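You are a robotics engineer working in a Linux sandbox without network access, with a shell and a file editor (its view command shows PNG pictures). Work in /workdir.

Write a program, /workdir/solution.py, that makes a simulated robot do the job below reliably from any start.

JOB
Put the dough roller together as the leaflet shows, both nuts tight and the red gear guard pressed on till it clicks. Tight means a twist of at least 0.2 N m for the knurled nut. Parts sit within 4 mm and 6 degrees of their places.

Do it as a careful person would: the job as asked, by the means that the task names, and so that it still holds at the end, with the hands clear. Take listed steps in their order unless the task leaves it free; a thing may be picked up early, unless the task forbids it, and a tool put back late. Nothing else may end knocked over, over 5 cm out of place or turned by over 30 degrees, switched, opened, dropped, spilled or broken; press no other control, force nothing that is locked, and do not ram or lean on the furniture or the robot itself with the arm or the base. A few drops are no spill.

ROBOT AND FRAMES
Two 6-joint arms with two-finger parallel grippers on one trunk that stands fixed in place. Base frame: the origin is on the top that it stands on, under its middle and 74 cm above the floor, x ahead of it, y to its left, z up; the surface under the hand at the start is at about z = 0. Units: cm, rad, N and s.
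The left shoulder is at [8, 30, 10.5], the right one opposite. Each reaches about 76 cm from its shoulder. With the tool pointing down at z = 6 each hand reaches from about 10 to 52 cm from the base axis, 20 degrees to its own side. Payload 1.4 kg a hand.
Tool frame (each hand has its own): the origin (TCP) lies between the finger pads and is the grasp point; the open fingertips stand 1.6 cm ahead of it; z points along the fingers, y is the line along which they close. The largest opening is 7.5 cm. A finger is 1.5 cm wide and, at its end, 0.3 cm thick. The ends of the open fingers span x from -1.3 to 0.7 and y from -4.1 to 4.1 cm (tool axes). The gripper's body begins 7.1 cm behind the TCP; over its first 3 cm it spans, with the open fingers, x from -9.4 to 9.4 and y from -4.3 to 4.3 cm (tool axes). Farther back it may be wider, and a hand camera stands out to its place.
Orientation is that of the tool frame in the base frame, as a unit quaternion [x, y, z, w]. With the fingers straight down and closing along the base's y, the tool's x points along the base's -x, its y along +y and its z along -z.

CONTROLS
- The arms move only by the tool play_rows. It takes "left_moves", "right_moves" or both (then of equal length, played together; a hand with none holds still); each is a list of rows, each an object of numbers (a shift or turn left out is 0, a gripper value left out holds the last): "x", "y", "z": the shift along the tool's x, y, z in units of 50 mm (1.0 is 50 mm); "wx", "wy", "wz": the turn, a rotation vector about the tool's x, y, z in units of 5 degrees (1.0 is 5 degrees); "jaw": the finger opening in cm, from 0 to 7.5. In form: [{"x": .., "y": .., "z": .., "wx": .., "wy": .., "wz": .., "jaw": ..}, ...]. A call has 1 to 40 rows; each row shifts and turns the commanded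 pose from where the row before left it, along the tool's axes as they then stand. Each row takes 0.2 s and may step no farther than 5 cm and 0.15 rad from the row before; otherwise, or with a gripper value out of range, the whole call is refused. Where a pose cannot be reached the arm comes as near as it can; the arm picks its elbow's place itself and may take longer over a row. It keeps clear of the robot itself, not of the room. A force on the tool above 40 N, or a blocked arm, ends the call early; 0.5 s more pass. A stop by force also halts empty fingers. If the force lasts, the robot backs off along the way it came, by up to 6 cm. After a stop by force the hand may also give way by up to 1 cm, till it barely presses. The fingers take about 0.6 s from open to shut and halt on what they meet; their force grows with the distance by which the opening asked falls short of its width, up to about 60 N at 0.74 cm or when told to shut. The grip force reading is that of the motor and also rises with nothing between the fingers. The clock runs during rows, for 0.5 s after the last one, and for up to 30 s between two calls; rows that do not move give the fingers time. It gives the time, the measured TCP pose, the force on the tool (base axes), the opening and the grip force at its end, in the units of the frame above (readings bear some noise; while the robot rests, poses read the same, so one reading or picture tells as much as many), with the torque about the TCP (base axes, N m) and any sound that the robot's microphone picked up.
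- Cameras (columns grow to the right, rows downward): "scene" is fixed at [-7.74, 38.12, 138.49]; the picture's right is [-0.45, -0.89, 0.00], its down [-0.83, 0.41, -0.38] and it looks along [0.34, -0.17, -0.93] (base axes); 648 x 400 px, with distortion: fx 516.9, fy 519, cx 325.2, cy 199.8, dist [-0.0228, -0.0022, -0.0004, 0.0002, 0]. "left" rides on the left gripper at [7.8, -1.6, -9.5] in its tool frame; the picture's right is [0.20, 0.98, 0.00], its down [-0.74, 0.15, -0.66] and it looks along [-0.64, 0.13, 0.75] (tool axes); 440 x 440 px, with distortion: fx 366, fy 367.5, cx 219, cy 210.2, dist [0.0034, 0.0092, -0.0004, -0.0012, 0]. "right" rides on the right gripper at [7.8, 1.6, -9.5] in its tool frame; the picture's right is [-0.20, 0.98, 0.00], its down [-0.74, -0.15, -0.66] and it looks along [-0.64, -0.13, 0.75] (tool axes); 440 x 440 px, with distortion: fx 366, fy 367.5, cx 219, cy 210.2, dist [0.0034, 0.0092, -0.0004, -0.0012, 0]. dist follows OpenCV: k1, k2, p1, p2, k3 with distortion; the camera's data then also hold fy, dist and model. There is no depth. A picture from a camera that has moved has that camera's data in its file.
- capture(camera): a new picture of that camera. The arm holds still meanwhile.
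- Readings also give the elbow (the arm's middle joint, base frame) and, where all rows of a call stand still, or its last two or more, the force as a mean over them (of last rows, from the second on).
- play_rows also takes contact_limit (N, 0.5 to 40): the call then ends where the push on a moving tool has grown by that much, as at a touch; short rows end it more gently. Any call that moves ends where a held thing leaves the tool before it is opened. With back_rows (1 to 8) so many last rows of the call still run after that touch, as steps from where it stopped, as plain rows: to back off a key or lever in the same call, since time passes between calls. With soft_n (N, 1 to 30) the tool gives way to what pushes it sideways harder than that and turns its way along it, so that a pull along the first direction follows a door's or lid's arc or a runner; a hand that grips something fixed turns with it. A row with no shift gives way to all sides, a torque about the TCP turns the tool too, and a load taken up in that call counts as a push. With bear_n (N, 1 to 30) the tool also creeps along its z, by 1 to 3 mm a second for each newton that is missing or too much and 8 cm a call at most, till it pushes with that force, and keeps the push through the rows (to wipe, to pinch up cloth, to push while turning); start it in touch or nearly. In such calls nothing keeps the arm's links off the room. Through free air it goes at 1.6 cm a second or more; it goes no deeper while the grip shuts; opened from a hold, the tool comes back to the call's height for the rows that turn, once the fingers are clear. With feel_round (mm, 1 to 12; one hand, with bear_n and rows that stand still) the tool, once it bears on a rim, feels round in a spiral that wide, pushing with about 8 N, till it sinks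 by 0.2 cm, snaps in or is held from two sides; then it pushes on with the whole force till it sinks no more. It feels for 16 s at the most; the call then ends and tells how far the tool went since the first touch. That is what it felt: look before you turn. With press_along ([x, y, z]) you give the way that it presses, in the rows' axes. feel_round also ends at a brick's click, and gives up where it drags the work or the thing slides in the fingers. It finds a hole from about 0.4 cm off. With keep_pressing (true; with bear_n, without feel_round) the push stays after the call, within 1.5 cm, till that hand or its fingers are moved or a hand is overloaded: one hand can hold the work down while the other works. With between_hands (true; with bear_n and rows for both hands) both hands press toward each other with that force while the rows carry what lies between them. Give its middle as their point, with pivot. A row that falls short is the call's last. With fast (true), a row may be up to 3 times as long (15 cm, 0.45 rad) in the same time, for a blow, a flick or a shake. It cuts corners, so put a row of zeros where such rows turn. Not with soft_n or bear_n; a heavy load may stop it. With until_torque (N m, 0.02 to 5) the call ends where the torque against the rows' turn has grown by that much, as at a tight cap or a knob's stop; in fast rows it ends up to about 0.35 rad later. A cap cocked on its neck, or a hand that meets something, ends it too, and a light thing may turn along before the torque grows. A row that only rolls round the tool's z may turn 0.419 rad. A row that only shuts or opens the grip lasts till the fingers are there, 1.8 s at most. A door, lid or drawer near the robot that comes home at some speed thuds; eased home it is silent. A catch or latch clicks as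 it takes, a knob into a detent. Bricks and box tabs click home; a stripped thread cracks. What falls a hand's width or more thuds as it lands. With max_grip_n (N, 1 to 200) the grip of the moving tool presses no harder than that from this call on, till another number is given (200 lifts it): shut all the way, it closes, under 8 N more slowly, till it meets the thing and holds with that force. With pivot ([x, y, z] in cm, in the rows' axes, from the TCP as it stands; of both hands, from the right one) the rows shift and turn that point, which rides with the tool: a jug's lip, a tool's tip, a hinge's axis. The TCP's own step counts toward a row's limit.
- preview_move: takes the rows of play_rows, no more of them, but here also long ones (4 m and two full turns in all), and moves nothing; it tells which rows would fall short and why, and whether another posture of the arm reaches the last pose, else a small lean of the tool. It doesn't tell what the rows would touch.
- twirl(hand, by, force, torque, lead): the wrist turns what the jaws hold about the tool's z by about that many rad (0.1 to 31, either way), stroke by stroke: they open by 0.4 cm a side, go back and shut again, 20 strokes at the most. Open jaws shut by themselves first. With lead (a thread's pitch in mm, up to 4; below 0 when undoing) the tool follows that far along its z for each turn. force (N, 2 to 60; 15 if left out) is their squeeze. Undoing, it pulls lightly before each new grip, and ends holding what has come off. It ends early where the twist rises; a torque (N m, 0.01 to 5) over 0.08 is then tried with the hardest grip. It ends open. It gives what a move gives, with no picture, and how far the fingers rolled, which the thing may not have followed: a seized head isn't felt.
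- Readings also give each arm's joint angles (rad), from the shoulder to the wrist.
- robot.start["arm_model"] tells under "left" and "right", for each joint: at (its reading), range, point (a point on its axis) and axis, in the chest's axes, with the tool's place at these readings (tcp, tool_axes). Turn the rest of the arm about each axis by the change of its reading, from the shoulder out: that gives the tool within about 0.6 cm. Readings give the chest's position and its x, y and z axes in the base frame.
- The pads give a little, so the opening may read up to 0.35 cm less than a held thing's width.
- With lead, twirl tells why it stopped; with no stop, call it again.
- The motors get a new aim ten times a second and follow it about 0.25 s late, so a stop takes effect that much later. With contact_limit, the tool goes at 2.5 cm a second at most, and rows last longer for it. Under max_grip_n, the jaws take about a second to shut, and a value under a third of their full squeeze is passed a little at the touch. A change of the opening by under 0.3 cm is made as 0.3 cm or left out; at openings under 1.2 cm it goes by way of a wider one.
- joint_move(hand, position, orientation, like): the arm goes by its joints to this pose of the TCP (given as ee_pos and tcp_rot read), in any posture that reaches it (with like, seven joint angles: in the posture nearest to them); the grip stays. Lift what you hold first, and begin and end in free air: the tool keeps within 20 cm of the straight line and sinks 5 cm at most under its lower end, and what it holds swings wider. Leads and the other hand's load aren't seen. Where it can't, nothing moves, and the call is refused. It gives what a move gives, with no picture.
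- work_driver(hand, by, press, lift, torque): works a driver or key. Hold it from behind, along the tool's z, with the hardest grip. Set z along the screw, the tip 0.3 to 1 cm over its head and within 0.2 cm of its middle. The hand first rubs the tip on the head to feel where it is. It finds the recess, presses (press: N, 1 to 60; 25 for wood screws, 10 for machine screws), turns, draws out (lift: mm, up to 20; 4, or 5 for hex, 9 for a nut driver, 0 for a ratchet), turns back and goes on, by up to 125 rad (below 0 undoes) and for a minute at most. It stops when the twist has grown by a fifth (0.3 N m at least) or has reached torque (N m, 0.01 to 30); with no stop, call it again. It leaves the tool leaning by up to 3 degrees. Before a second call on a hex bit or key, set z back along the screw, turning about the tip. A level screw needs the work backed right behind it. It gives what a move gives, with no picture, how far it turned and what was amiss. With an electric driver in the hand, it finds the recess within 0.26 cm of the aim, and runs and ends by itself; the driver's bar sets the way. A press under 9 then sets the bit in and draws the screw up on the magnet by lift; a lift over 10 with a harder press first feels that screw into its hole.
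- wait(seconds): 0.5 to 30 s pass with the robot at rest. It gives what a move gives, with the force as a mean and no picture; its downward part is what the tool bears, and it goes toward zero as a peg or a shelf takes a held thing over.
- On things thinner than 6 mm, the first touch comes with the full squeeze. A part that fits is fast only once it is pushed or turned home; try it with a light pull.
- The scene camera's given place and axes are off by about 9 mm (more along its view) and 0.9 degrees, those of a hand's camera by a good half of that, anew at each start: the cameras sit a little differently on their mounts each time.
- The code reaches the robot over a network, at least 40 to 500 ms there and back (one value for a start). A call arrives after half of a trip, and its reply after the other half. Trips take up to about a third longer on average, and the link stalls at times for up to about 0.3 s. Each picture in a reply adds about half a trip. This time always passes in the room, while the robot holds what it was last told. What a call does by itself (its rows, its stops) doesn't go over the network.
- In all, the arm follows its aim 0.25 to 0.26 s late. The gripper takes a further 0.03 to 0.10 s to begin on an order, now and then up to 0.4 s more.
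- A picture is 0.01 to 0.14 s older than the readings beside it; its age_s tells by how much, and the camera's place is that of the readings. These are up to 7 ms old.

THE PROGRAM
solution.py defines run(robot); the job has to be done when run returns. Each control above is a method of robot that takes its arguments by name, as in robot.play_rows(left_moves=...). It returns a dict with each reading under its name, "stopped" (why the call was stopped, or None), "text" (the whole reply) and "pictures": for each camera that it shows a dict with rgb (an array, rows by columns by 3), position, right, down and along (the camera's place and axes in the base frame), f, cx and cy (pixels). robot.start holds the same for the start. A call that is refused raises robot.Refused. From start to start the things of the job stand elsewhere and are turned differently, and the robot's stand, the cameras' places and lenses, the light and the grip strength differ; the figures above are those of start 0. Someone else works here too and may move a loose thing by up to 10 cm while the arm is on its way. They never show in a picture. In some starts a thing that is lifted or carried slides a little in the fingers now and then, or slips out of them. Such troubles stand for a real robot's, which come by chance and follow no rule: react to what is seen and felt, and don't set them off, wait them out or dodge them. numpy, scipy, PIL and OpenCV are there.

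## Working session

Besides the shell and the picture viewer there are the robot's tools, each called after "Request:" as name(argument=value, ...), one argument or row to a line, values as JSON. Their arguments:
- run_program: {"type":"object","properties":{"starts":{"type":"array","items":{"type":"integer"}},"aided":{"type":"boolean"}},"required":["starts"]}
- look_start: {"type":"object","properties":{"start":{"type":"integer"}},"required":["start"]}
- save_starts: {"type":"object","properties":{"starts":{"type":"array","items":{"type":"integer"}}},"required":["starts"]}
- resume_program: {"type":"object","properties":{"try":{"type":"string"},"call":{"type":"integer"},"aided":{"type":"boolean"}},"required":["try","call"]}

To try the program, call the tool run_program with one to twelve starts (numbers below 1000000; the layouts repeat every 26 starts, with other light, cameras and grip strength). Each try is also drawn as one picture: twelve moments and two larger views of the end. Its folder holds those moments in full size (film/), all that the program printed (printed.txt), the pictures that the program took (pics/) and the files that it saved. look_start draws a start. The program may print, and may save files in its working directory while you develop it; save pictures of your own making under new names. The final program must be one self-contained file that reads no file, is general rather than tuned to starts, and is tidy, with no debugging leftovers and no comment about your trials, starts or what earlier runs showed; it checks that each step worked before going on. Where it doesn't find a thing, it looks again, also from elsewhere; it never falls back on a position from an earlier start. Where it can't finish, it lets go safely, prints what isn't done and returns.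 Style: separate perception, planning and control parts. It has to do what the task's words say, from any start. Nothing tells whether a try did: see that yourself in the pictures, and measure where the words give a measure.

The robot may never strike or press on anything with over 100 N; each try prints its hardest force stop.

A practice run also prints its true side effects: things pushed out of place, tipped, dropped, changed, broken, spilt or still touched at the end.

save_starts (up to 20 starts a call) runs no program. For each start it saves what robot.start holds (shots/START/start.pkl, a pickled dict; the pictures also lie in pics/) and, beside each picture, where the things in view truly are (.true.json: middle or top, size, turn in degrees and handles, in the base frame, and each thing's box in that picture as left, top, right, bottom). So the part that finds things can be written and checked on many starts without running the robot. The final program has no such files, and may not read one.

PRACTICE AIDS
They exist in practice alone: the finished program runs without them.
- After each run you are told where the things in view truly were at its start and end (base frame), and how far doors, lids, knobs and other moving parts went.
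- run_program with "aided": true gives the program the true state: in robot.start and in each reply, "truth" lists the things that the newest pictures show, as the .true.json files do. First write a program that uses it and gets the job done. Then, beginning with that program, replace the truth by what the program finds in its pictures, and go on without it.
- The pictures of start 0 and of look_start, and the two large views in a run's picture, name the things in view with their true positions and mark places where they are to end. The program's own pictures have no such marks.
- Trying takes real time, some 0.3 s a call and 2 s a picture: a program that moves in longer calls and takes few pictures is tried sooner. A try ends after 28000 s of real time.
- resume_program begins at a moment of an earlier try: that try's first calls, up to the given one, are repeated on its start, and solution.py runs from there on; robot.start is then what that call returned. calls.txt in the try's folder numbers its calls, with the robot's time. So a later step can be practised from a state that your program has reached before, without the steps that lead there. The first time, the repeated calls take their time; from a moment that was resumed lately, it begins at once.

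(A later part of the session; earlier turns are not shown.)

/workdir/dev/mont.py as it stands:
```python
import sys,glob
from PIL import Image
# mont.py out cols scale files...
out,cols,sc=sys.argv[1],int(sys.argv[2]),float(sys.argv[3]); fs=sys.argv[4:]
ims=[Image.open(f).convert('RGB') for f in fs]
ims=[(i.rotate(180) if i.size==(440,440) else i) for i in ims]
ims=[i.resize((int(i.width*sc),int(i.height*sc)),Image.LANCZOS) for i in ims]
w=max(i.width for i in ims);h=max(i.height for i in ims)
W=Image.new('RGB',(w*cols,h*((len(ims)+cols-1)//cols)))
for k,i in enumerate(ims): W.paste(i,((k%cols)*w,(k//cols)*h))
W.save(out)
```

View /tmp/m.png

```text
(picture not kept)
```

```bash
cd /workdir; cat src/c_parts.py
```

```text
# ======================================================================================
# The things on the table, and the leaflet's steps
# ======================================================================================

BOTH = (-1, 1)
UPRIGHT_X, UPRIGHT_TOP, STUD_Y, STUD_TOP, SLOT_FLOOR = 7.1, 11.19, -2.5, 13.8, 4.5
WING_TOP, PLATE_Y, PLATE_PIN_TOP, BASE_TOP, BLOCK_TOP = 7.39, 6.61, 8.6, 1.4, 2.8
NUT_WIDTH = 2.7
HALF_TURN = pose(R=rot_z(np.pi))
BASE_CORNERS = np.array([(x, y, BASE_TOP) for x in (-9.89, 12.39) for y in (-8.39, 8.39)])


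@dataclass(eq=False)
class Grip:
    """The tool's pose in a part's axes, the part's width there, and how much the grip is disliked."""
    pose: np.ndarray
    width: float
    cost: float


@dataclass(eq=False)
class Kind:
    """`twins` are the turns that leave it looking the same, `usual` the ways it is laid out, `rests` the ways it can lie
    on the bare table, and `behind` is what stands unseen behind it. `turning` holds the grips for setting it upright."""
    name: str
    shape: Shape
    count: int = 1
    twins: list = field(default_factory=lambda: [np.eye(4)])
    rests: list = field(default_factory=lambda: [np.eye(4)])
    grips: list = field(default_factory=list)
    turning: list = field(default_factory=list)
    usual: list = None
    round_about: int = None
    behind: list = field(default_factory=list)

    def __post_init__(self):
        self.usual = self.usual or self.rests[:1]
        self.ways = self.usual + [rest for rest in self.rests if rest is not self.usual[0]]

    def is_upright(self, T):
        return not self.turning or max((T @ twin)[2, 2] for twin in self.twins) > 0.8

    def period(self, rest):
        """The least turn on the table after which it looks the same, when it lies in this way."""
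        if self.round_about is not None and abs(rest[2, self.round_about]) > 0.99:
            return 1e-3
        return np.pi if self.round_about is None and len(self.twins) > 1 and abs(rest[2, 2]) > 0.999 else 2 * np.pi

    def lie_alike(self, T, other):
        shift, turn = distance(*(place @ pose(self.shape.middle) for place in (self.twin_nearest(T, other), other)))
        return shift < 2.0 and turn < 22 * DEG

    def twin_nearest(self, T, other):
        """The pose that looks like T and is turned most like the other pose."""
        if self.round_about is None:
            return max((T @ twin for twin in self.twins), key=lambda t: np.trace(t[:3, :3].T @ other[:3, :3]))
        D = T[:3, :3].T @ other[:3, :3]
        i, j = (self.round_about + 1) % 3, (self.round_about + 2) % 3
        return T @ pose(R=turns(self.round_about, np.arctan2(D[j, i] - D[i, j], D[i, i] + D[j, j])))


def lying(shape, *rotations):
    return [pose((0, 0, -(shape.corners @ R.T)[:, 2].min()), R) for R in rotations]


def grips_at(tip, across, toward, width, cost=0.0, pitches=(0, 10, 20, 30, 40, 46, 51, -10, -20, -30, -36, -41)):
    """Grips that close along `across` with the fingertips at `tip`, pointing about along `toward`."""
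    grips = []
    across, toward = np.array(across, float), np.array(toward, float)
    for s, pitch in itertools.product(BOTH, pitches):
        R = np.c_[np.cross(s * across, toward), s * across, toward] @ rot_y(-pitch * DEG)
        point = np.array(tip) - toward * 0.5 * abs(np.sin(pitch * DEG))
        grips.append(Grip(pose(point - R @ [0.13, 0, FINGERTIP], R), width, cost + (pitch / 20) ** 2 + (pitch < 0) * 0.3))
    return grips


def grips_round(point, across, toward, width, angles=(37.5, 52.5)):
    """Grips that close along `across` with the pads on a point, at these angles from `toward` and its quarter turns."""
    return [Grip(pose(point, np.c_[np.cross(s * across, toward), s * across, toward] @ rot_y((a + quarter) * DEG))
                 @ pose((0, 0, 0.6 - FINGERTIP)), width, 0.8) for s in BOTH for a in angles for quarter in range(0, 360, 90)]


X, Y, Z = np.eye(3)
ON_SIDE, ON_FACE, UPSIDE_DOWN = rot_x(np.pi / 2), rot_y(np.pi / 2), rot_x(np.pi)


PIN_RADIUS = 0.26
PINS = [(x, y, low, high) for x in (-UPRIGHT_X, UPRIGHT_X) for y, low, high in (
    (STUD_Y, UPRIGHT_TOP, STUD_TOP), (-STUD_Y, UPRIGHT_TOP, 12.2), (PLATE_Y, WING_TOP, PLATE_PIN_TOP), (-PLATE_Y, WING_TOP, PLATE_PIN_TOP))]


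def frame_kind():
    solids = [box((-9.89, 12.39), (-8.39, 8.39), (0.16, 1.38), 'blue'), box((9.0, 11.04), (-2.15, 2.15), (1.38, BLOCK_TOP), 'red')]
    for x in (-UPRIGHT_X, UPRIGHT_X):
        xs = (x - 0.776, x + 0.776)
        solids.append(box(xs, (-3.565, 3.565), (1.38, 4.48), 'blue'))
        for s in BOTH:
            wing = [(s * 3.565, 4.07), (s * 3.565, WING_TOP), (s * 8.775, WING_TOP), (s * 8.775, 6.7)]
            solids += [box(xs, (s * 1.338, s * 3.565), (4.48, UPRIGHT_TOP), 'blue'), prism(wing, 0, *xs, 'blue')]
    solids += [rod((x, y), PIN_RADIUS, 2, low, high, 'steel', sides=12) for x, y, low, high in PINS]
    label = ring([(-5.04, -8.03), (5.04, -8.03), (5.04, -6.0), (-5.04, -6.0)], 2, 1.38)
    return Kind('frame', Shape(solids, [label], 0.25))


def bearing_kind(name, height, paint, tips):
    floor, solids = height - 1.44, []
    for xs, half in (((-1.2, -0.89), 1.79), ((-0.89, 0.89), 1.23), ((0.89, 1.2), 1.79)):
        solids.append(box(xs, (-half, half), (0.04, floor), paint))
        for s in BOTH:
            outline = [(0.675, floor), (half, floor), (half, height - 0.03), (0.855, height - 0.03), (0.675, height - 0.36)]
            solids.append(prism(np.array(outline) * [s, 1], 0, *xs, paint))
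    shape = Shape(solids, spacing=0.1)
    grips = [grip for y, z, cost in tips for grip in grips_at((0, y, z), X, -Z, 2.4, cost)]
    grips += [grip for x in (-1.05, 1.05) for grip in grips_at((x, 0, tips[0][1]), Y, -Z, 3.6, 2.0)]
    turning = grips_round((0, 0, min(height / 2, floor - 0.1)), X, -Z, 2.4) + grips_round(shape.middle, Y, -Z, 3.6)
    return Kind(name, shape, 2, [np.eye(4), HALF_TURN], lying(shape, np.eye(3), ON_SIDE, ON_FACE, UPSIDE_DOWN), grips, turning)


def roll_kind(name, wheel):
    solids = [rod((0, 0), 2.0, 0, -5.58, 5.58, 'steel', sides=32), rod((0, 0), 2.2, 0, 9.4, 10.4, 'white'),
              rod((0, 0), 0.6, 0, -11.7 if wheel else -8.6, 9.4, 'steel', sides=16)]
    solids += [rod((0, 0), 2.0, 0, s * 5.58, s * 5.78, 'steel', 1.8, sides=32) for s in BOTH]
    if wheel:
        solids.append(rod((0, 0), 3.92, 0, -12.75, -11.7, 'black', sides=32))
    grips = [grip for x in (0, -1.2, 1.2, -2.4, 2.4) for grip in grips_at((x, 0, -1.0), Y, -Z, 4.0, 0.25 * x * x)]
    twins = [pose(R=rot_x(a * DEG)) for a in (0, 15, -15, 30, -30, 45, -45)]
    shape = Shape(solids)
    return Kind(name, shape, 1, twins, lying(shape, rot_y((4.4 if wheel else -0.7) * DEG)), grips, usual=[pose((0, 0, 4.6))], round_about=0)


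def cap_kind():
    holes = [ring(circle((0, s * STUD_Y), 0.378, 16), 2, z) for s in BOTH for z in (0, 1.2)]
    shape = Shape([box((-0.89, 0.89), (-3.785, 3.785), (0, 1.2), 'steel')], holes, 0.1)
    grips = [grip for y, cost in ((STUD_Y, 0), (-STUD_Y, 0.5)) for grip in grips_at((0, y, 0.2), X, -Z, 1.8, cost)]
    turning = grips_round((0, 2.9, 0.6), X, -Z, 1.8) + grips_round((0, 3.1, 0.6), Z, X, 1.2)
    twins = [turn @ flip for turn in (np.eye(4), HALF_TURN) for flip in (np.eye(4), pose((0, 0, 1.2), UPSIDE_DOWN))]
    return Kind('cap', shape, 2, twins, lying(shape, np.eye(3), ON_FACE, ON_SIDE), grips, turning)


def nut_kind():
    solids = [rod((0, 0), 0.845, 2, 0, 0.64, 'brass'), rod((0, 0), 1.37, 2, 0.64, 1.61, 'brass', sides=32),
              rod((0, 0), 0.828, 2, 1.72, 1.73, 'steel')]
    shape = Shape(solids, [ring(circle((0, 0), 0.326), 2, z) for z in (0, 1.73)], 0.08)
    twins = [pose(R=rot_z(a * DEG)) for a in range(0, 360, 20)]
    rests = lying(shape, np.eye(3), UPSIDE_DOWN, ON_FACE, rot_y(45 * DEG))
    grips = grips_at((0, 0, 0.35), Y, -Z, NUT_WIDTH)[:12] + grips_at((0, 0, 0.75), Y, -Z, NUT_WIDTH, 1.0, (47, 52))[:2]
    return Kind('nut', shape, 2, twins, rests, grips, grips_round((0, 0, 1.05), Y, -Z, NUT_WIDTH)[:8], round_about=2)


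def guard_kind():
    shape = Shape([box((0.99, 1.23), (-2.77, 2.77), (0, 11.88), 'red'), box((-1.23, 1.23), (-2.77, 2.77), (11.64, 11.88), 'red')]
                  + [box((-1.23, 1.23), (s * 2.53, s * 2.77), (0, 11.88), 'red') for s in BOTH])
    grips = [grip for x, z, cost in ((0.2, 9.6, 0), (0.6, 10.4, 0.5), (0.2, 8.0, 0.5), (0.9, 10.8, 1.2), (0.7, 8.8, 0.8), (-0.3, 10.4, 0.8))
             for grip in grips_at((x, 0, z), Y, -Z, 5.6, cost, range(-70, 50, 10))]
    grips += [grip for s in BOTH for y, z, cost in ((2.2, 10.4, 2.0), (1.9, 10.9, 3.6))
              for grip in grips_at((0, s * y, z), X, -Z, 2.5, cost, range(-30, 70, 10))]
    turning = [grip for z in (1.8, 6.0, 10.0) for grip in grips_round((0.2, 0, z), Y, -Z, 5.6, range(0, 90, 15))]
    turning += [grip for s in BOTH for grip in grips_round((0, s * 2.3, 11.2), X, -Z, 2.5, range(0, 90, 15))]
    rests = lying(shape, np.eye(3), ON_FACE, ON_FACE.T, ON_SIDE, ON_SIDE.T, UPSIDE_DOWN)
    return Kind('guard', shape, 1, rests=rests, grips=grips, turning=turning)


def plate_kind():
    holes = [ring(circle((s * UPRIGHT_X, 0), 0.39, 16), 2, 0.48) for s in BOTH]
    shape = Shape([box((-8, 8), (-2.5, 2.5), (0.02, 0.48), 'white')]
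                  + [box((s * 5.41, s * 5.78), (-2.5, 2.5), (0.48, 1.68), 'white') for s in BOTH], holes)
    grips = [grip for x in (0, -1.5, 1.5) for grip in grips_at((x, 0, 0.04), Y, -Z, 5.0, 0.6 + 0.3 * x * x)]
    grips += [grip for s in BOTH for y in (0, -1.0, 1.0, -2.0, 2.0)
              for grip in grips_at((s * 5.6, y, 0.68), X, -Z, 0.4, 0.3 * y * y, (0, 10, 20, 27, 32, 36, 40, -10, -20))]
    grips += [grip for s in BOTH for y in (-2.3, 2.3) for grip in grips_at((s * 5.6, y, 0.68), X, -Z, 0.4, 2.0, (34, 37, 40, 43))]
    usual = lying(shape, np.eye(3), rot_x(15 * DEG), rot_y(7 * DEG)) + [pose(1.2 * UP)]
    return Kind('plate', shape, 2, [np.eye(4), HALF_TURN], usual[:1], grips, usual=usual)


def roll_rest_kind():
    solids = [box((-8.5, 8.5), (-6, 6), (0, 0.4), 'brown')]
    for x, y in itertools.product((-6.9, 6.9), (-4.5, 4.5)):
        solids.append(box((x - 0.5, x + 0.5), (y - 1.2, y + 1.2), (0.4, 4.0), 'brown'))
        solids += [box((x - 0.5, x + 0.5), (y + s * 0.7, y + s * 1.2), (4.0, 4.8), 'brown') for s in BOTH]
    return Kind('roll rest', Shape(solids, spacing=0.3), twins=[np.eye(4), HALF_TURN])


def plate_rest_kind():
    solids = [box((s * 3.5, s * 4.5), (-7.2, 7.2), (0, 1.2), 'brown') for s in BOTH] + [box((-3.5, 3.5), (-0.5, 0.5), (0, 0.8), 'brown')]
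    return Kind('plate rest', Shape(solids, spacing=0.3), twins=[np.eye(4), HALF_TURN])


def leaflet_kind():
    sheet = prism([(0, 0), (0.6, 0), (13.6, 26.5), (13, 26.7)], 0, -21, 21, 'steel')
    prop = prism([(8, 15), (19.5, 0), (8, 0)], 0, -19, 19, 'steel')
    return Kind('leaflet', Shape([sheet], spacing=0.6), behind=[prop, box((-150, 150), (19, 40), (0, 150), 'wall')])


FRAME, CAP, NUT, GUARD, PLATE = frame_kind(), cap_kind(), nut_kind(), guard_kind(), plate_kind()
SHORT_BEARING = bearing_kind('short bearing', 2.4, 'brass', [(0, 0.22, 0), (1.2, 0.9, 1.0), (-1.2, 0.9, 1.0), (1.5, 0.9, 2.0), (-1.5, 0.9, 2.0)])
TALL_BEARING = bearing_kind('tall bearing', 4.2, 'black', [(0, 1.7, 0)])
PLAIN_ROLL, WHEEL_ROLL = roll_kind('plain roll', False), roll_kind('handwheel roll', True)
ROLL_REST, PLATE_REST, LEAFLET = roll_rest_kind(), plate_rest_kind(), leaflet_kind()
ROLLING_PIN = Kind('rolling pin', Shape([rod((0, 2.75), 2.75, 0, -13, 13, 'wood'), rod((0, 2.75), 1.3, 0, -21, 21, 'wood')], spacing=0.5),
                   twins=[np.eye(4), HALF_TURN])
SMALL_PARTS = [CAP, TALL_BEARING, SHORT_BEARING, NUT]
BY_SIZE = [[LEAFLET], [FRAME], [WHEEL_ROLL, PLAIN_ROLL, PLATE], [GUARD], [ROLL_REST], [PLATE_REST], [ROLLING_PIN], SMALL_PARTS]


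@dataclass(eq=False)
class Step:
    """A part's place in the frame's axes. `way` holds the shifts from that place, in their order, through which the
    part comes to it; at the last one it is still free. `catch` is how far above its place a thread or clip stops it,
    and `glides` how far above it the part may be let go, to slide home by itself."""
    kind: Kind
    seat: np.ndarray
    way: list
    catch: float = 0.0
    glides: float = 0.0

    @property
    def legs(self):
        return list(zip(self.way, self.way[1:] + [np.r_[self.way[-1][:2], self.catch]]))


def straight_down(kind, x, y, z, *levels, **more):
    return Step(kind, pose((x, y, z)), [UP * (level - z) for level in levels], **more)


# The steps in the leaflet's order; those within one list may come in either order.
ENDS = (-UPRIGHT_X, UPRIGHT_X)
STAGES = [
    [straight_down(SHORT_BEARING, x, 0, SLOT_FLOOR, UPRIGHT_TOP + 0.45) for x in ENDS],
    [straight_down(PLAIN_ROLL, 0, 0, SLOT_FLOOR + 1.56, UPRIGHT_TOP + 1.2, SLOT_FLOOR + 4.6)],
    [straight_down(TALL_BEARING, x, 0, SLOT_FLOOR + 2.4, UPRIGHT_TOP + 0.45) for x in ENDS],
    [straight_down(WHEEL_ROLL, 0, 0, SLOT_FLOOR + 5.76, UPRIGHT_TOP + 1.9)],
    [straight_down(CAP, x, 0, UPRIGHT_TOP, STUD_TOP + 0.4) for x in ENDS],
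    [straight_down(NUT, x, STUD_Y, UPRIGHT_TOP + 1.2, STUD_TOP + 0.4, catch=0.6) for x in ENDS],
    [Step(GUARD, pose((10.15, 0, BASE_TOP)), [np.array([2.0, 0, 2.3]), np.array([0.35, 0, 2.3])], catch=0.6)],
    [straight_down(PLATE, 0, s * PLATE_Y, WING_TOP + 0.2, PLATE_PIN_TOP + 0.7, glides=0.25) for s in BOTH]]
CAPPED_FRAME = Shape(FRAME.shape.solids + [CAP.shape.solids[0].moved(pose((x, 0, UPRIGHT_TOP))) for x in ENDS],
                     [ring(circle((x, s * STUD_Y), 0.378, 16), 2, UPRIGHT_TOP + 1.2) for x in ENDS for s in BOTH], 0.25)


@dataclass(eq=False)
class Thing:
    """Something on the table. `exact` tells that a hand's camera has measured it since it last moved."""
    kind: Kind
    pose: np.ndarray
    exact: bool = False

    @property
    def middle(self):
        return apply(self.pose, self.kind.shape.middle)

    @property
    def lowest(self):
        return apply(self.pose, self.kind.shape.corners)[:, 2].min()

    @property
    def extent(self):
        """The corners of the box around it."""
        return apply(self.pose, list(itertools.product(*zip(self.kind.shape.low, self.kind.shape.high))))

    @property
    def bulk(self):
        """The solids to keep clear of."""
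        return [solid.moved(self.pose) for solid in self.kind.shape.solids + self.kind.behind]
```

```bash
cd /workdir; python dev/mont.py /tmp/m.png 4 0.6 runs/048_start2016/ov/{197,202,204,206,211,224,280,286}.jpg; sed -n 195,206p runs/048_start2016/calls.txt; cat src/i_grips.py
```

```text
195 427.8 s play_rows
196 429.6 s play_rows
197 429.7 s capture
198 439.5 s play_rows
199 441.0 s play_rows
200 442.4 s play_rows
201 444.0 s play_rows
202 444.1 s capture
203 445.9 s play_rows
204 446.0 s capture
205 447.6 s play_rows
206 447.7 s capture


# ======================================================================================
# Planning: grips, and stops on the table where no single grip will do
# ======================================================================================

APPROACH = 3.2
TIGHT_GAP, EASY_GAP = 0.8, 1.8


def backed_off(T, distance=APPROACH):
    """The tool drawn back upward, along the faces of the fingers."""
    return shifted(T, distance * unit(UP - T[2, 1] * T[:3, 1]))


def opened(width, gap):
    return min(FULL_OPENING, width + gap)


@functools.lru_cache(20)
def turning_grips(kind):
    """Those of a kind's turning grips in which it stays clear of the palm and the camera."""
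    return [grip for grip in kind.turning if all(
        kind.shape.depth(apply(grip.pose, hand_skin(side, round(opened(grip.width, EASY_GAP), 1), 0.9))).min() > 0.3 for side in SIDES)]


@dataclass(eq=False)
class Hop:
    """One carry of a thing, toward a step's seat or to it: the thing's pose before and after, as the grip takes it,
    and the cost of all the carries that it needs."""
    thing: Thing
    step: Step
    side: str
    grip: Grip
    start: np.ndarray
    goal: np.ndarray
    final: bool
    cost: float


class GripPlanner:
    """Finds the cheapest chain of carries that brings a thing to a step's seat. The places of a chain are where the
    thing is, its seat, and stops on the table. Each has a pose in which the thing is taken and one in which it is left;
    they differ where it is left aslant, to settle by itself."""

    START, SEAT = 0, 1
    TAKE, LEAVE = 0, 1
    HOP_COST, DEAD_END = 2.5, 100.0

    def __init__(self, world, thing, step, dislike=lambda side, grip: 0, must_stop=False):
        self.world, self.thing, self.step, self.kind = world, thing, step, thing.kind
        to_come = world.due_before(self.kind)
        self.must_stop = must_stop or bool(to_come)
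        self.upright = self.kind.is_upright(thing.pose)
        self.grips = [(side, grip) for side in SIDES for grip in self.kind.grips + ([] if self.upright else turning_grips(self.kind))]
        self.grips += [(side, Grip(inv(hold.pose), hold.width, 0.0)) for side, hold in world.holds.items() if hold and hold.thing is thing]
        self.dislike = np.array([self.HOP_COST + grip.cost + dislike(side, grip) for side, grip in self.grips])
        self.now = self.surroundings()
        self.later = self.surroundings(to_come=to_come) if to_come else self.now
        self.twins, self.checked = np.array(self.kind.twins), set()
        self.seat_way = [world.frame.pose[:3, :3] @ shift for shift in step.way]
        self.places = np.array([[thing.pose] * 2, [world.frame.pose @ step.seat] * 2])
        self.costs = np.full((2, 2, len(self.grips), len(self.twins)), np.inf)
        self.costs[self.SEAT, self.LEAVE] = self.reach_costs(self.places[1:, 0], self.seat_way)[0]
        if world.is_held(thing):
            self.costs[self.START, self.TAKE, -1, 0] = 0
            self.checked.add((self.START, self.TAKE, len(self.grips) - 1, 0))
        else:
            self.costs[self.START, self.TAKE] = self.reach_costs(self.places[:1, 0], [APPROACH * UP], min(0, thing.lowest))[0]

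    def surroundings(self, without=(), to_come=()):
        return {side: Surroundings(self.world, side, [self.thing, *without], True, to_come) for side in SIDES}

    def reach_costs(self, poses, way, floor=0.0):
        """For each of the thing's poses, each grip and each twin, how awkward it is for the arm; infinite if impossible."""
        tools = poses[:, None, None] @ (self.twins[None] @ np.array([grip.pose for _, grip in self.grips])[:, None])
        costs = np.full(tools.shape[:3], np.inf)
        for side in SIDES:
            out = np.linalg.norm(tools[..., :2, 3] - shoulder(side)[:2], axis=-1)
            likely = np.array([name == side for name, _ in self.grips])[:, None] & (tools[..., 2, 2] < 0.1) & (out < 72)
            T = tools[likely]
            low = [(T[:, 2, :3] @ points.T).min(-1) + T[:, 2, 3] - floor for points in (hand_outline(side), fingers(3.0).corners)]
            likely[likely] = (low[0] > 0.3) & (low[1] > -0.3)
            T = tools[likely]
            along = [(T, SLIGHT_LEAN / 2)] + [(pose(shift) @ T, SLIGHT_LEAN) for shift in way]
            room, leaning = (np.min([self.world.leeway(side, postures_near(self.world, side, poses, share * lean))
                                     for poses, lean in along], 0) for share in (0, 1))
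            cost = np.interp(room, (-0.05, 0.02, 0.07, 0.2), (5.0, 2.5, 0.6, 0)) + 2 * T[:, 2, 1] ** 2
            costs[likely] = np.where(leaning > LEAST_LEEWAY, cost + (np.maximum(0, np.abs(out[likely] - 30) - 10) / 20) ** 2, np.inf)
        return costs

    def room(self, around, place, action, index, twin):
        """How much room the hand has to spare when it takes or leaves the thing at a place, and the cost of its being little."""
        side, grip = self.grips[index]
        T = self.places[place, action] @ self.twins[twin] @ grip.pose
        tools = [T, backed_off(T, APPROACH / 2), backed_off(T)]
        if place == self.SEAT:
            tools = [shifted(T, UP * self.step.glides)] + [shifted(T, share * shift) for shift in self.seat_way for share in (0.5, 1)]
        postures, opening = postures_near(self.world, side, np.array(tools)), opened(grip.width, TIGHT_GAP)
        own = around[side].own_gaps(postures, opening).min() if self.world.leeway(side, postures).min() > 0 else -np.inf
        if own < -0.9:
            return own, np.inf
        gaps = functools.partial(around[side].thing_gaps, spacing=0.35, loaded=False, floor=-np.inf)
        room, cost = gaps(postures, opening).min(), 4 * max(0, 1.2 - own, 1.2 - 3 * own)
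        if place == self.SEAT:
            room = min(room, gaps(postures[:1], grip.width)[0], around[side].pin_gap(tools[0], opening) + 0.05)
            room -= 0.3 if self.kind is GUARD else 0.08
            return min(own, room), np.inf if room < -0.2 else cost + around[side].blindness(T) + (6 - 20 * room) * (room < 0)
        return min(own, room - 0.15), np.inf if room < 0.15 else cost + 4 * max(0, 0.55 - room)

    def room_to_take(self, around, enough):
        """The most room that any grip has where the thing lies, up to what is enough."""
        best, costs = -np.inf, self.costs[self.START, self.TAKE] + self.dislike[:, None]
        for flat in np.argsort(costs, None)[:np.isfinite(costs).sum()]:
            best = max(best, self.room(around, self.START, self.TAKE, *np.unravel_index(flat, costs.shape))[0])
            if best >= enough:
                return enough
        return best

    def add_stops(self, count):
        """Adds free places on the table at which the thing can be put down and gripped anew. An upright thing stays
        upright, unless it is already in the hand and the first such places have not done."""
        random, shape, spots = self.world.dice(len(self.places)), self.kind.shape, self.world.spots
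        level = self.upright and not (self.world.is_held(self.thing) and len(self.places) > 2)
        rests = self.kind.rests[:1] if level else self.kind.rests[:1] * 3 + self.kind.rests
        slants = [np.eye(3)] + ([] if level or shape.radius > 5 else [turn(s * 15 * DEG) for turn in (rot_x, rot_y) for s in BOTH])
        pairs = np.array([[rest] + lying(shape, slant @ rest[:3, :3]) for rest in rests for slant in slants])
        off_robot = np.min([np.linalg.norm((spots - foot)[:, :2], axis=1) for foot in (*map(shoulder, SIDES), 0)], 0)
        spots = spots[(depth_within(self.world.outline, spots) > shape.radius + 5) & (off_robot > shape.radius + 14)]
        stops = np.array([flat_pose(*spot[:2], random.uniform(-np.pi, np.pi)) @ pairs[random.integers(len(pairs))]
                          for spot in spots[random.integers(len(spots), size=4 * count)]])
        stops = stops[self.later['left'].space.gaps(placed(part_skin(self.kind, 1.5), stops[:, 0])) >= 2.5][:count]
        if len(stops):
            take = self.reach_costs(stops[:, self.TAKE], [APPROACH * UP])
            leave = self.reach_costs(stops[:, self.LEAVE], [APPROACH * UP]) if len(slants) > 1 else take
            way = sum(np.linalg.norm(stops[:, 0, :2, 3] - end[:2, 3], axis=1) for end in self.places[:2, 0]) / 100
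            self.places = np.vstack([self.places, stops])
            self.costs = np.vstack([self.costs, np.stack([take, leave + way[:, None, None]], 1)])

    def cheapest(self, costs):
        """The cheapest chain, clear or not, as its cost and its carries (grip, from place, to place). One that does
        not get to the seat costs DEAD_END more."""
        take, leave = costs[:, self.TAKE] + self.dislike, costs[:, self.LEAVE]
        onward = [self.DEAD_END * (np.arange(len(take)) != self.SEAT)]
        for _ in range(3):
            onward.append(np.minimum(onward[-1], (take + (leave + onward[-1][:, None]).min(0)).min(1)))
        place, total, chain = self.START, None, []
        for ahead in onward[::-1]:
            options = take[place] + leave + ahead[:, None]
            if self.must_stop and not chain:
                options[self.SEAT] = np.inf
            to, index = np.unravel_index(options.argmin(), options.shape)
            chain.append((index, place, to))
            place, total = to, total or options.min()
            if to == self.SEAT or total >= self.DEAD_END:
                break
        return total, chain

    def first_hop(self):
        """The first carry of the cheapest chain for which the hand has room throughout."""
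        least = self.costs.min(-1)
        while True:
            total, chain = self.cheapest(least)
            if not np.isfinite(total):
                return None
            uses = [(place, action, index, self.costs[place, action, index].argmin())
                    for index, *places in chain for action, place in enumerate(places)]
            for use in uses:
                extra = 0 if use in self.checked else self.room(self.now if use[0] == self.START else self.later, *use)[1]
                self.checked.add(use)
                if extra:
                    self.costs[use] += extra
                    least[use[:3]] = self.costs[use[:3]].min()
                    break
            else:
                start, goal = (self.places[place, action] @ self.twins[twin] for place, action, _, twin in uses[:2])
                return Hop(self.thing, self.step, *self.grips[uses[0][2]], start, goal, uses[1][0] == self.SEAT, total)


def best_hop(planners):
    """The best first carry that any of the planners finds, looking for stops on the table only if they are needed."""
    for count, good_enough in ((0, 2 * GripPlanner.HOP_COST + 0.8), (200, 12.0), (600, np.inf)):
        for planner in planners if count else ():
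            planner.add_stops(count)
        hop = min(filter(None, (planner.first_hop() for planner in planners)), key=lambda hop: hop.cost, default=None)
        if hop and hop.cost < good_enough:
            break
    return hop


def about_to_be_shut_in(world):
    """A loose part that can be gripped now, but hardly once the parts that come before it are on the frame."""
    for thing in world.loose():
        if np.linalg.norm(thing.middle - world.frame.middle) < 30 and world.due_before(thing.kind):
            planner = GripPlanner(world, thing, world.open_steps(thing.kind)[0])
            later = planner.room_to_take(planner.later, 0.4)
            if later < 0.4 and planner.room_to_take(planner.now, 0.6) > max(0, later + 0.1):
                return thing
    return None


def crowding(world, thing):
    """A loose part that leaves the hand no room to grip the thing."""
    planner = GripPlanner(world, thing, world.open_steps(thing.kind)[0])
    near = [other for other in world.loose() if other is not thing and np.linalg.norm(other.middle - thing.middle) < 20]
    near.sort(key=lambda other: np.linalg.norm(other.middle - thing.middle))
    return next((other for other in near if planner.room_to_take(planner.surroundings([other]), 0.1) > 0), None)


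def has_room(world, side, T, without=()):
    """Whether the hand, as far open as it now is, can be at the tool pose T."""
    around, opening = Surroundings(world, side, without, alone=True), round(world.openings[side], 1)
    gap = min(around.space.gaps(apply(T, hand_skin(side, opening, 0.35))), around.pin_gap(T, opening) - 0.05)
    return gap > -0.3 and world.leeway(side, postures_near(world, side, T[None], 2 * SLIGHT_LEAN))[0] > 0


def widest_opening(world, side, thing, T, width):
    """How far the fingers may be open on their way down to the tool pose T."""
    postures = postures_near(world, side, np.array([T, backed_off(T, APPROACH / 2)]))
    around = Surroundings(world, side, [thing], alone=True)
    for gap in (EASY_GAP, (EASY_GAP + TIGHT_GAP) / 2):
        if world.leeway(side, postures).min() > 0 and around.gaps(postures, opened(width, gap), 0.35, floor=-1).min() > 0.3 \
                and around.own_gaps(postures, opened(width, gap)).min() > 1:
            return opened(width, gap)
    return opened(width, TIGHT_GAP)


def lifted_gaps(thing, others, heights):
    """How far a thing stays from others when it is lifted by each of the heights."""
    poses = [shifted(thing.pose, UP * height) for height in heights]
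    return Space([other.bulk for other in others if other is not thing]).gaps(placed(part_skin(thing.kind, 0.5), poses))


def lying_on(world, thing):
    """A loose part that would come along or fall if the thing were lifted."""
    return next((other for other in world.loose() if lifted_gaps(thing, [other], np.arange(0.7, 4, 0.3)).min() < -0.12), None)


def lift_to_clear(world, thing):
    """How far a thing has to be lifted straight up to be free of the frame and all else."""
    heights = np.arange(APPROACH - 0.3, 10)
    return heights[(lifted_gaps(thing, world.things, heights) > 0.35).argmax()]


def circling(world, side, nut, T, place):
    """The tool's poses round a nut's axis, clockwise from T, and at which of them the arm can be."""
    tools = np.array([turned(T, place, a) for a in np.arange(60) * -6 * DEG])
    postures = world.calibration.posture(side, tools)
    fine = world.leeway(side, postures) > 0.04
    if fine.any():
        around = Surroundings(world, side, [nut], alone=True)
        opening = opened(NUT_WIDTH, TIGHT_GAP)
        fine[fine] = (around.gaps(postures[fine], opening, 0.5, loaded=False) > 0.15) & (around.own_gaps(postures[fine], opening) > 0.8)
    return tools, fine


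def longest_stroke(world, side, nut):
    """The tool's poses, counted from the nut's place, for the longest clockwise stroke that a grip allows."""
    best, best_score, place = [], -np.inf, nut.pose[:3, 3]
    for grip in NUT.grips:
        tools, fine = circling(world, side, nut, pose(place) @ grip.pose, place)
        for first in np.flatnonzero(fine & ~np.roll(fine, 1)):
            count = np.roll(fine, -first).argmin()
            if count - 2 * grip.cost > best_score:
                best, best_score = pose(-place) @ np.roll(tools, -first, 0)[:count], count - 2 * grip.cost
    return best
```

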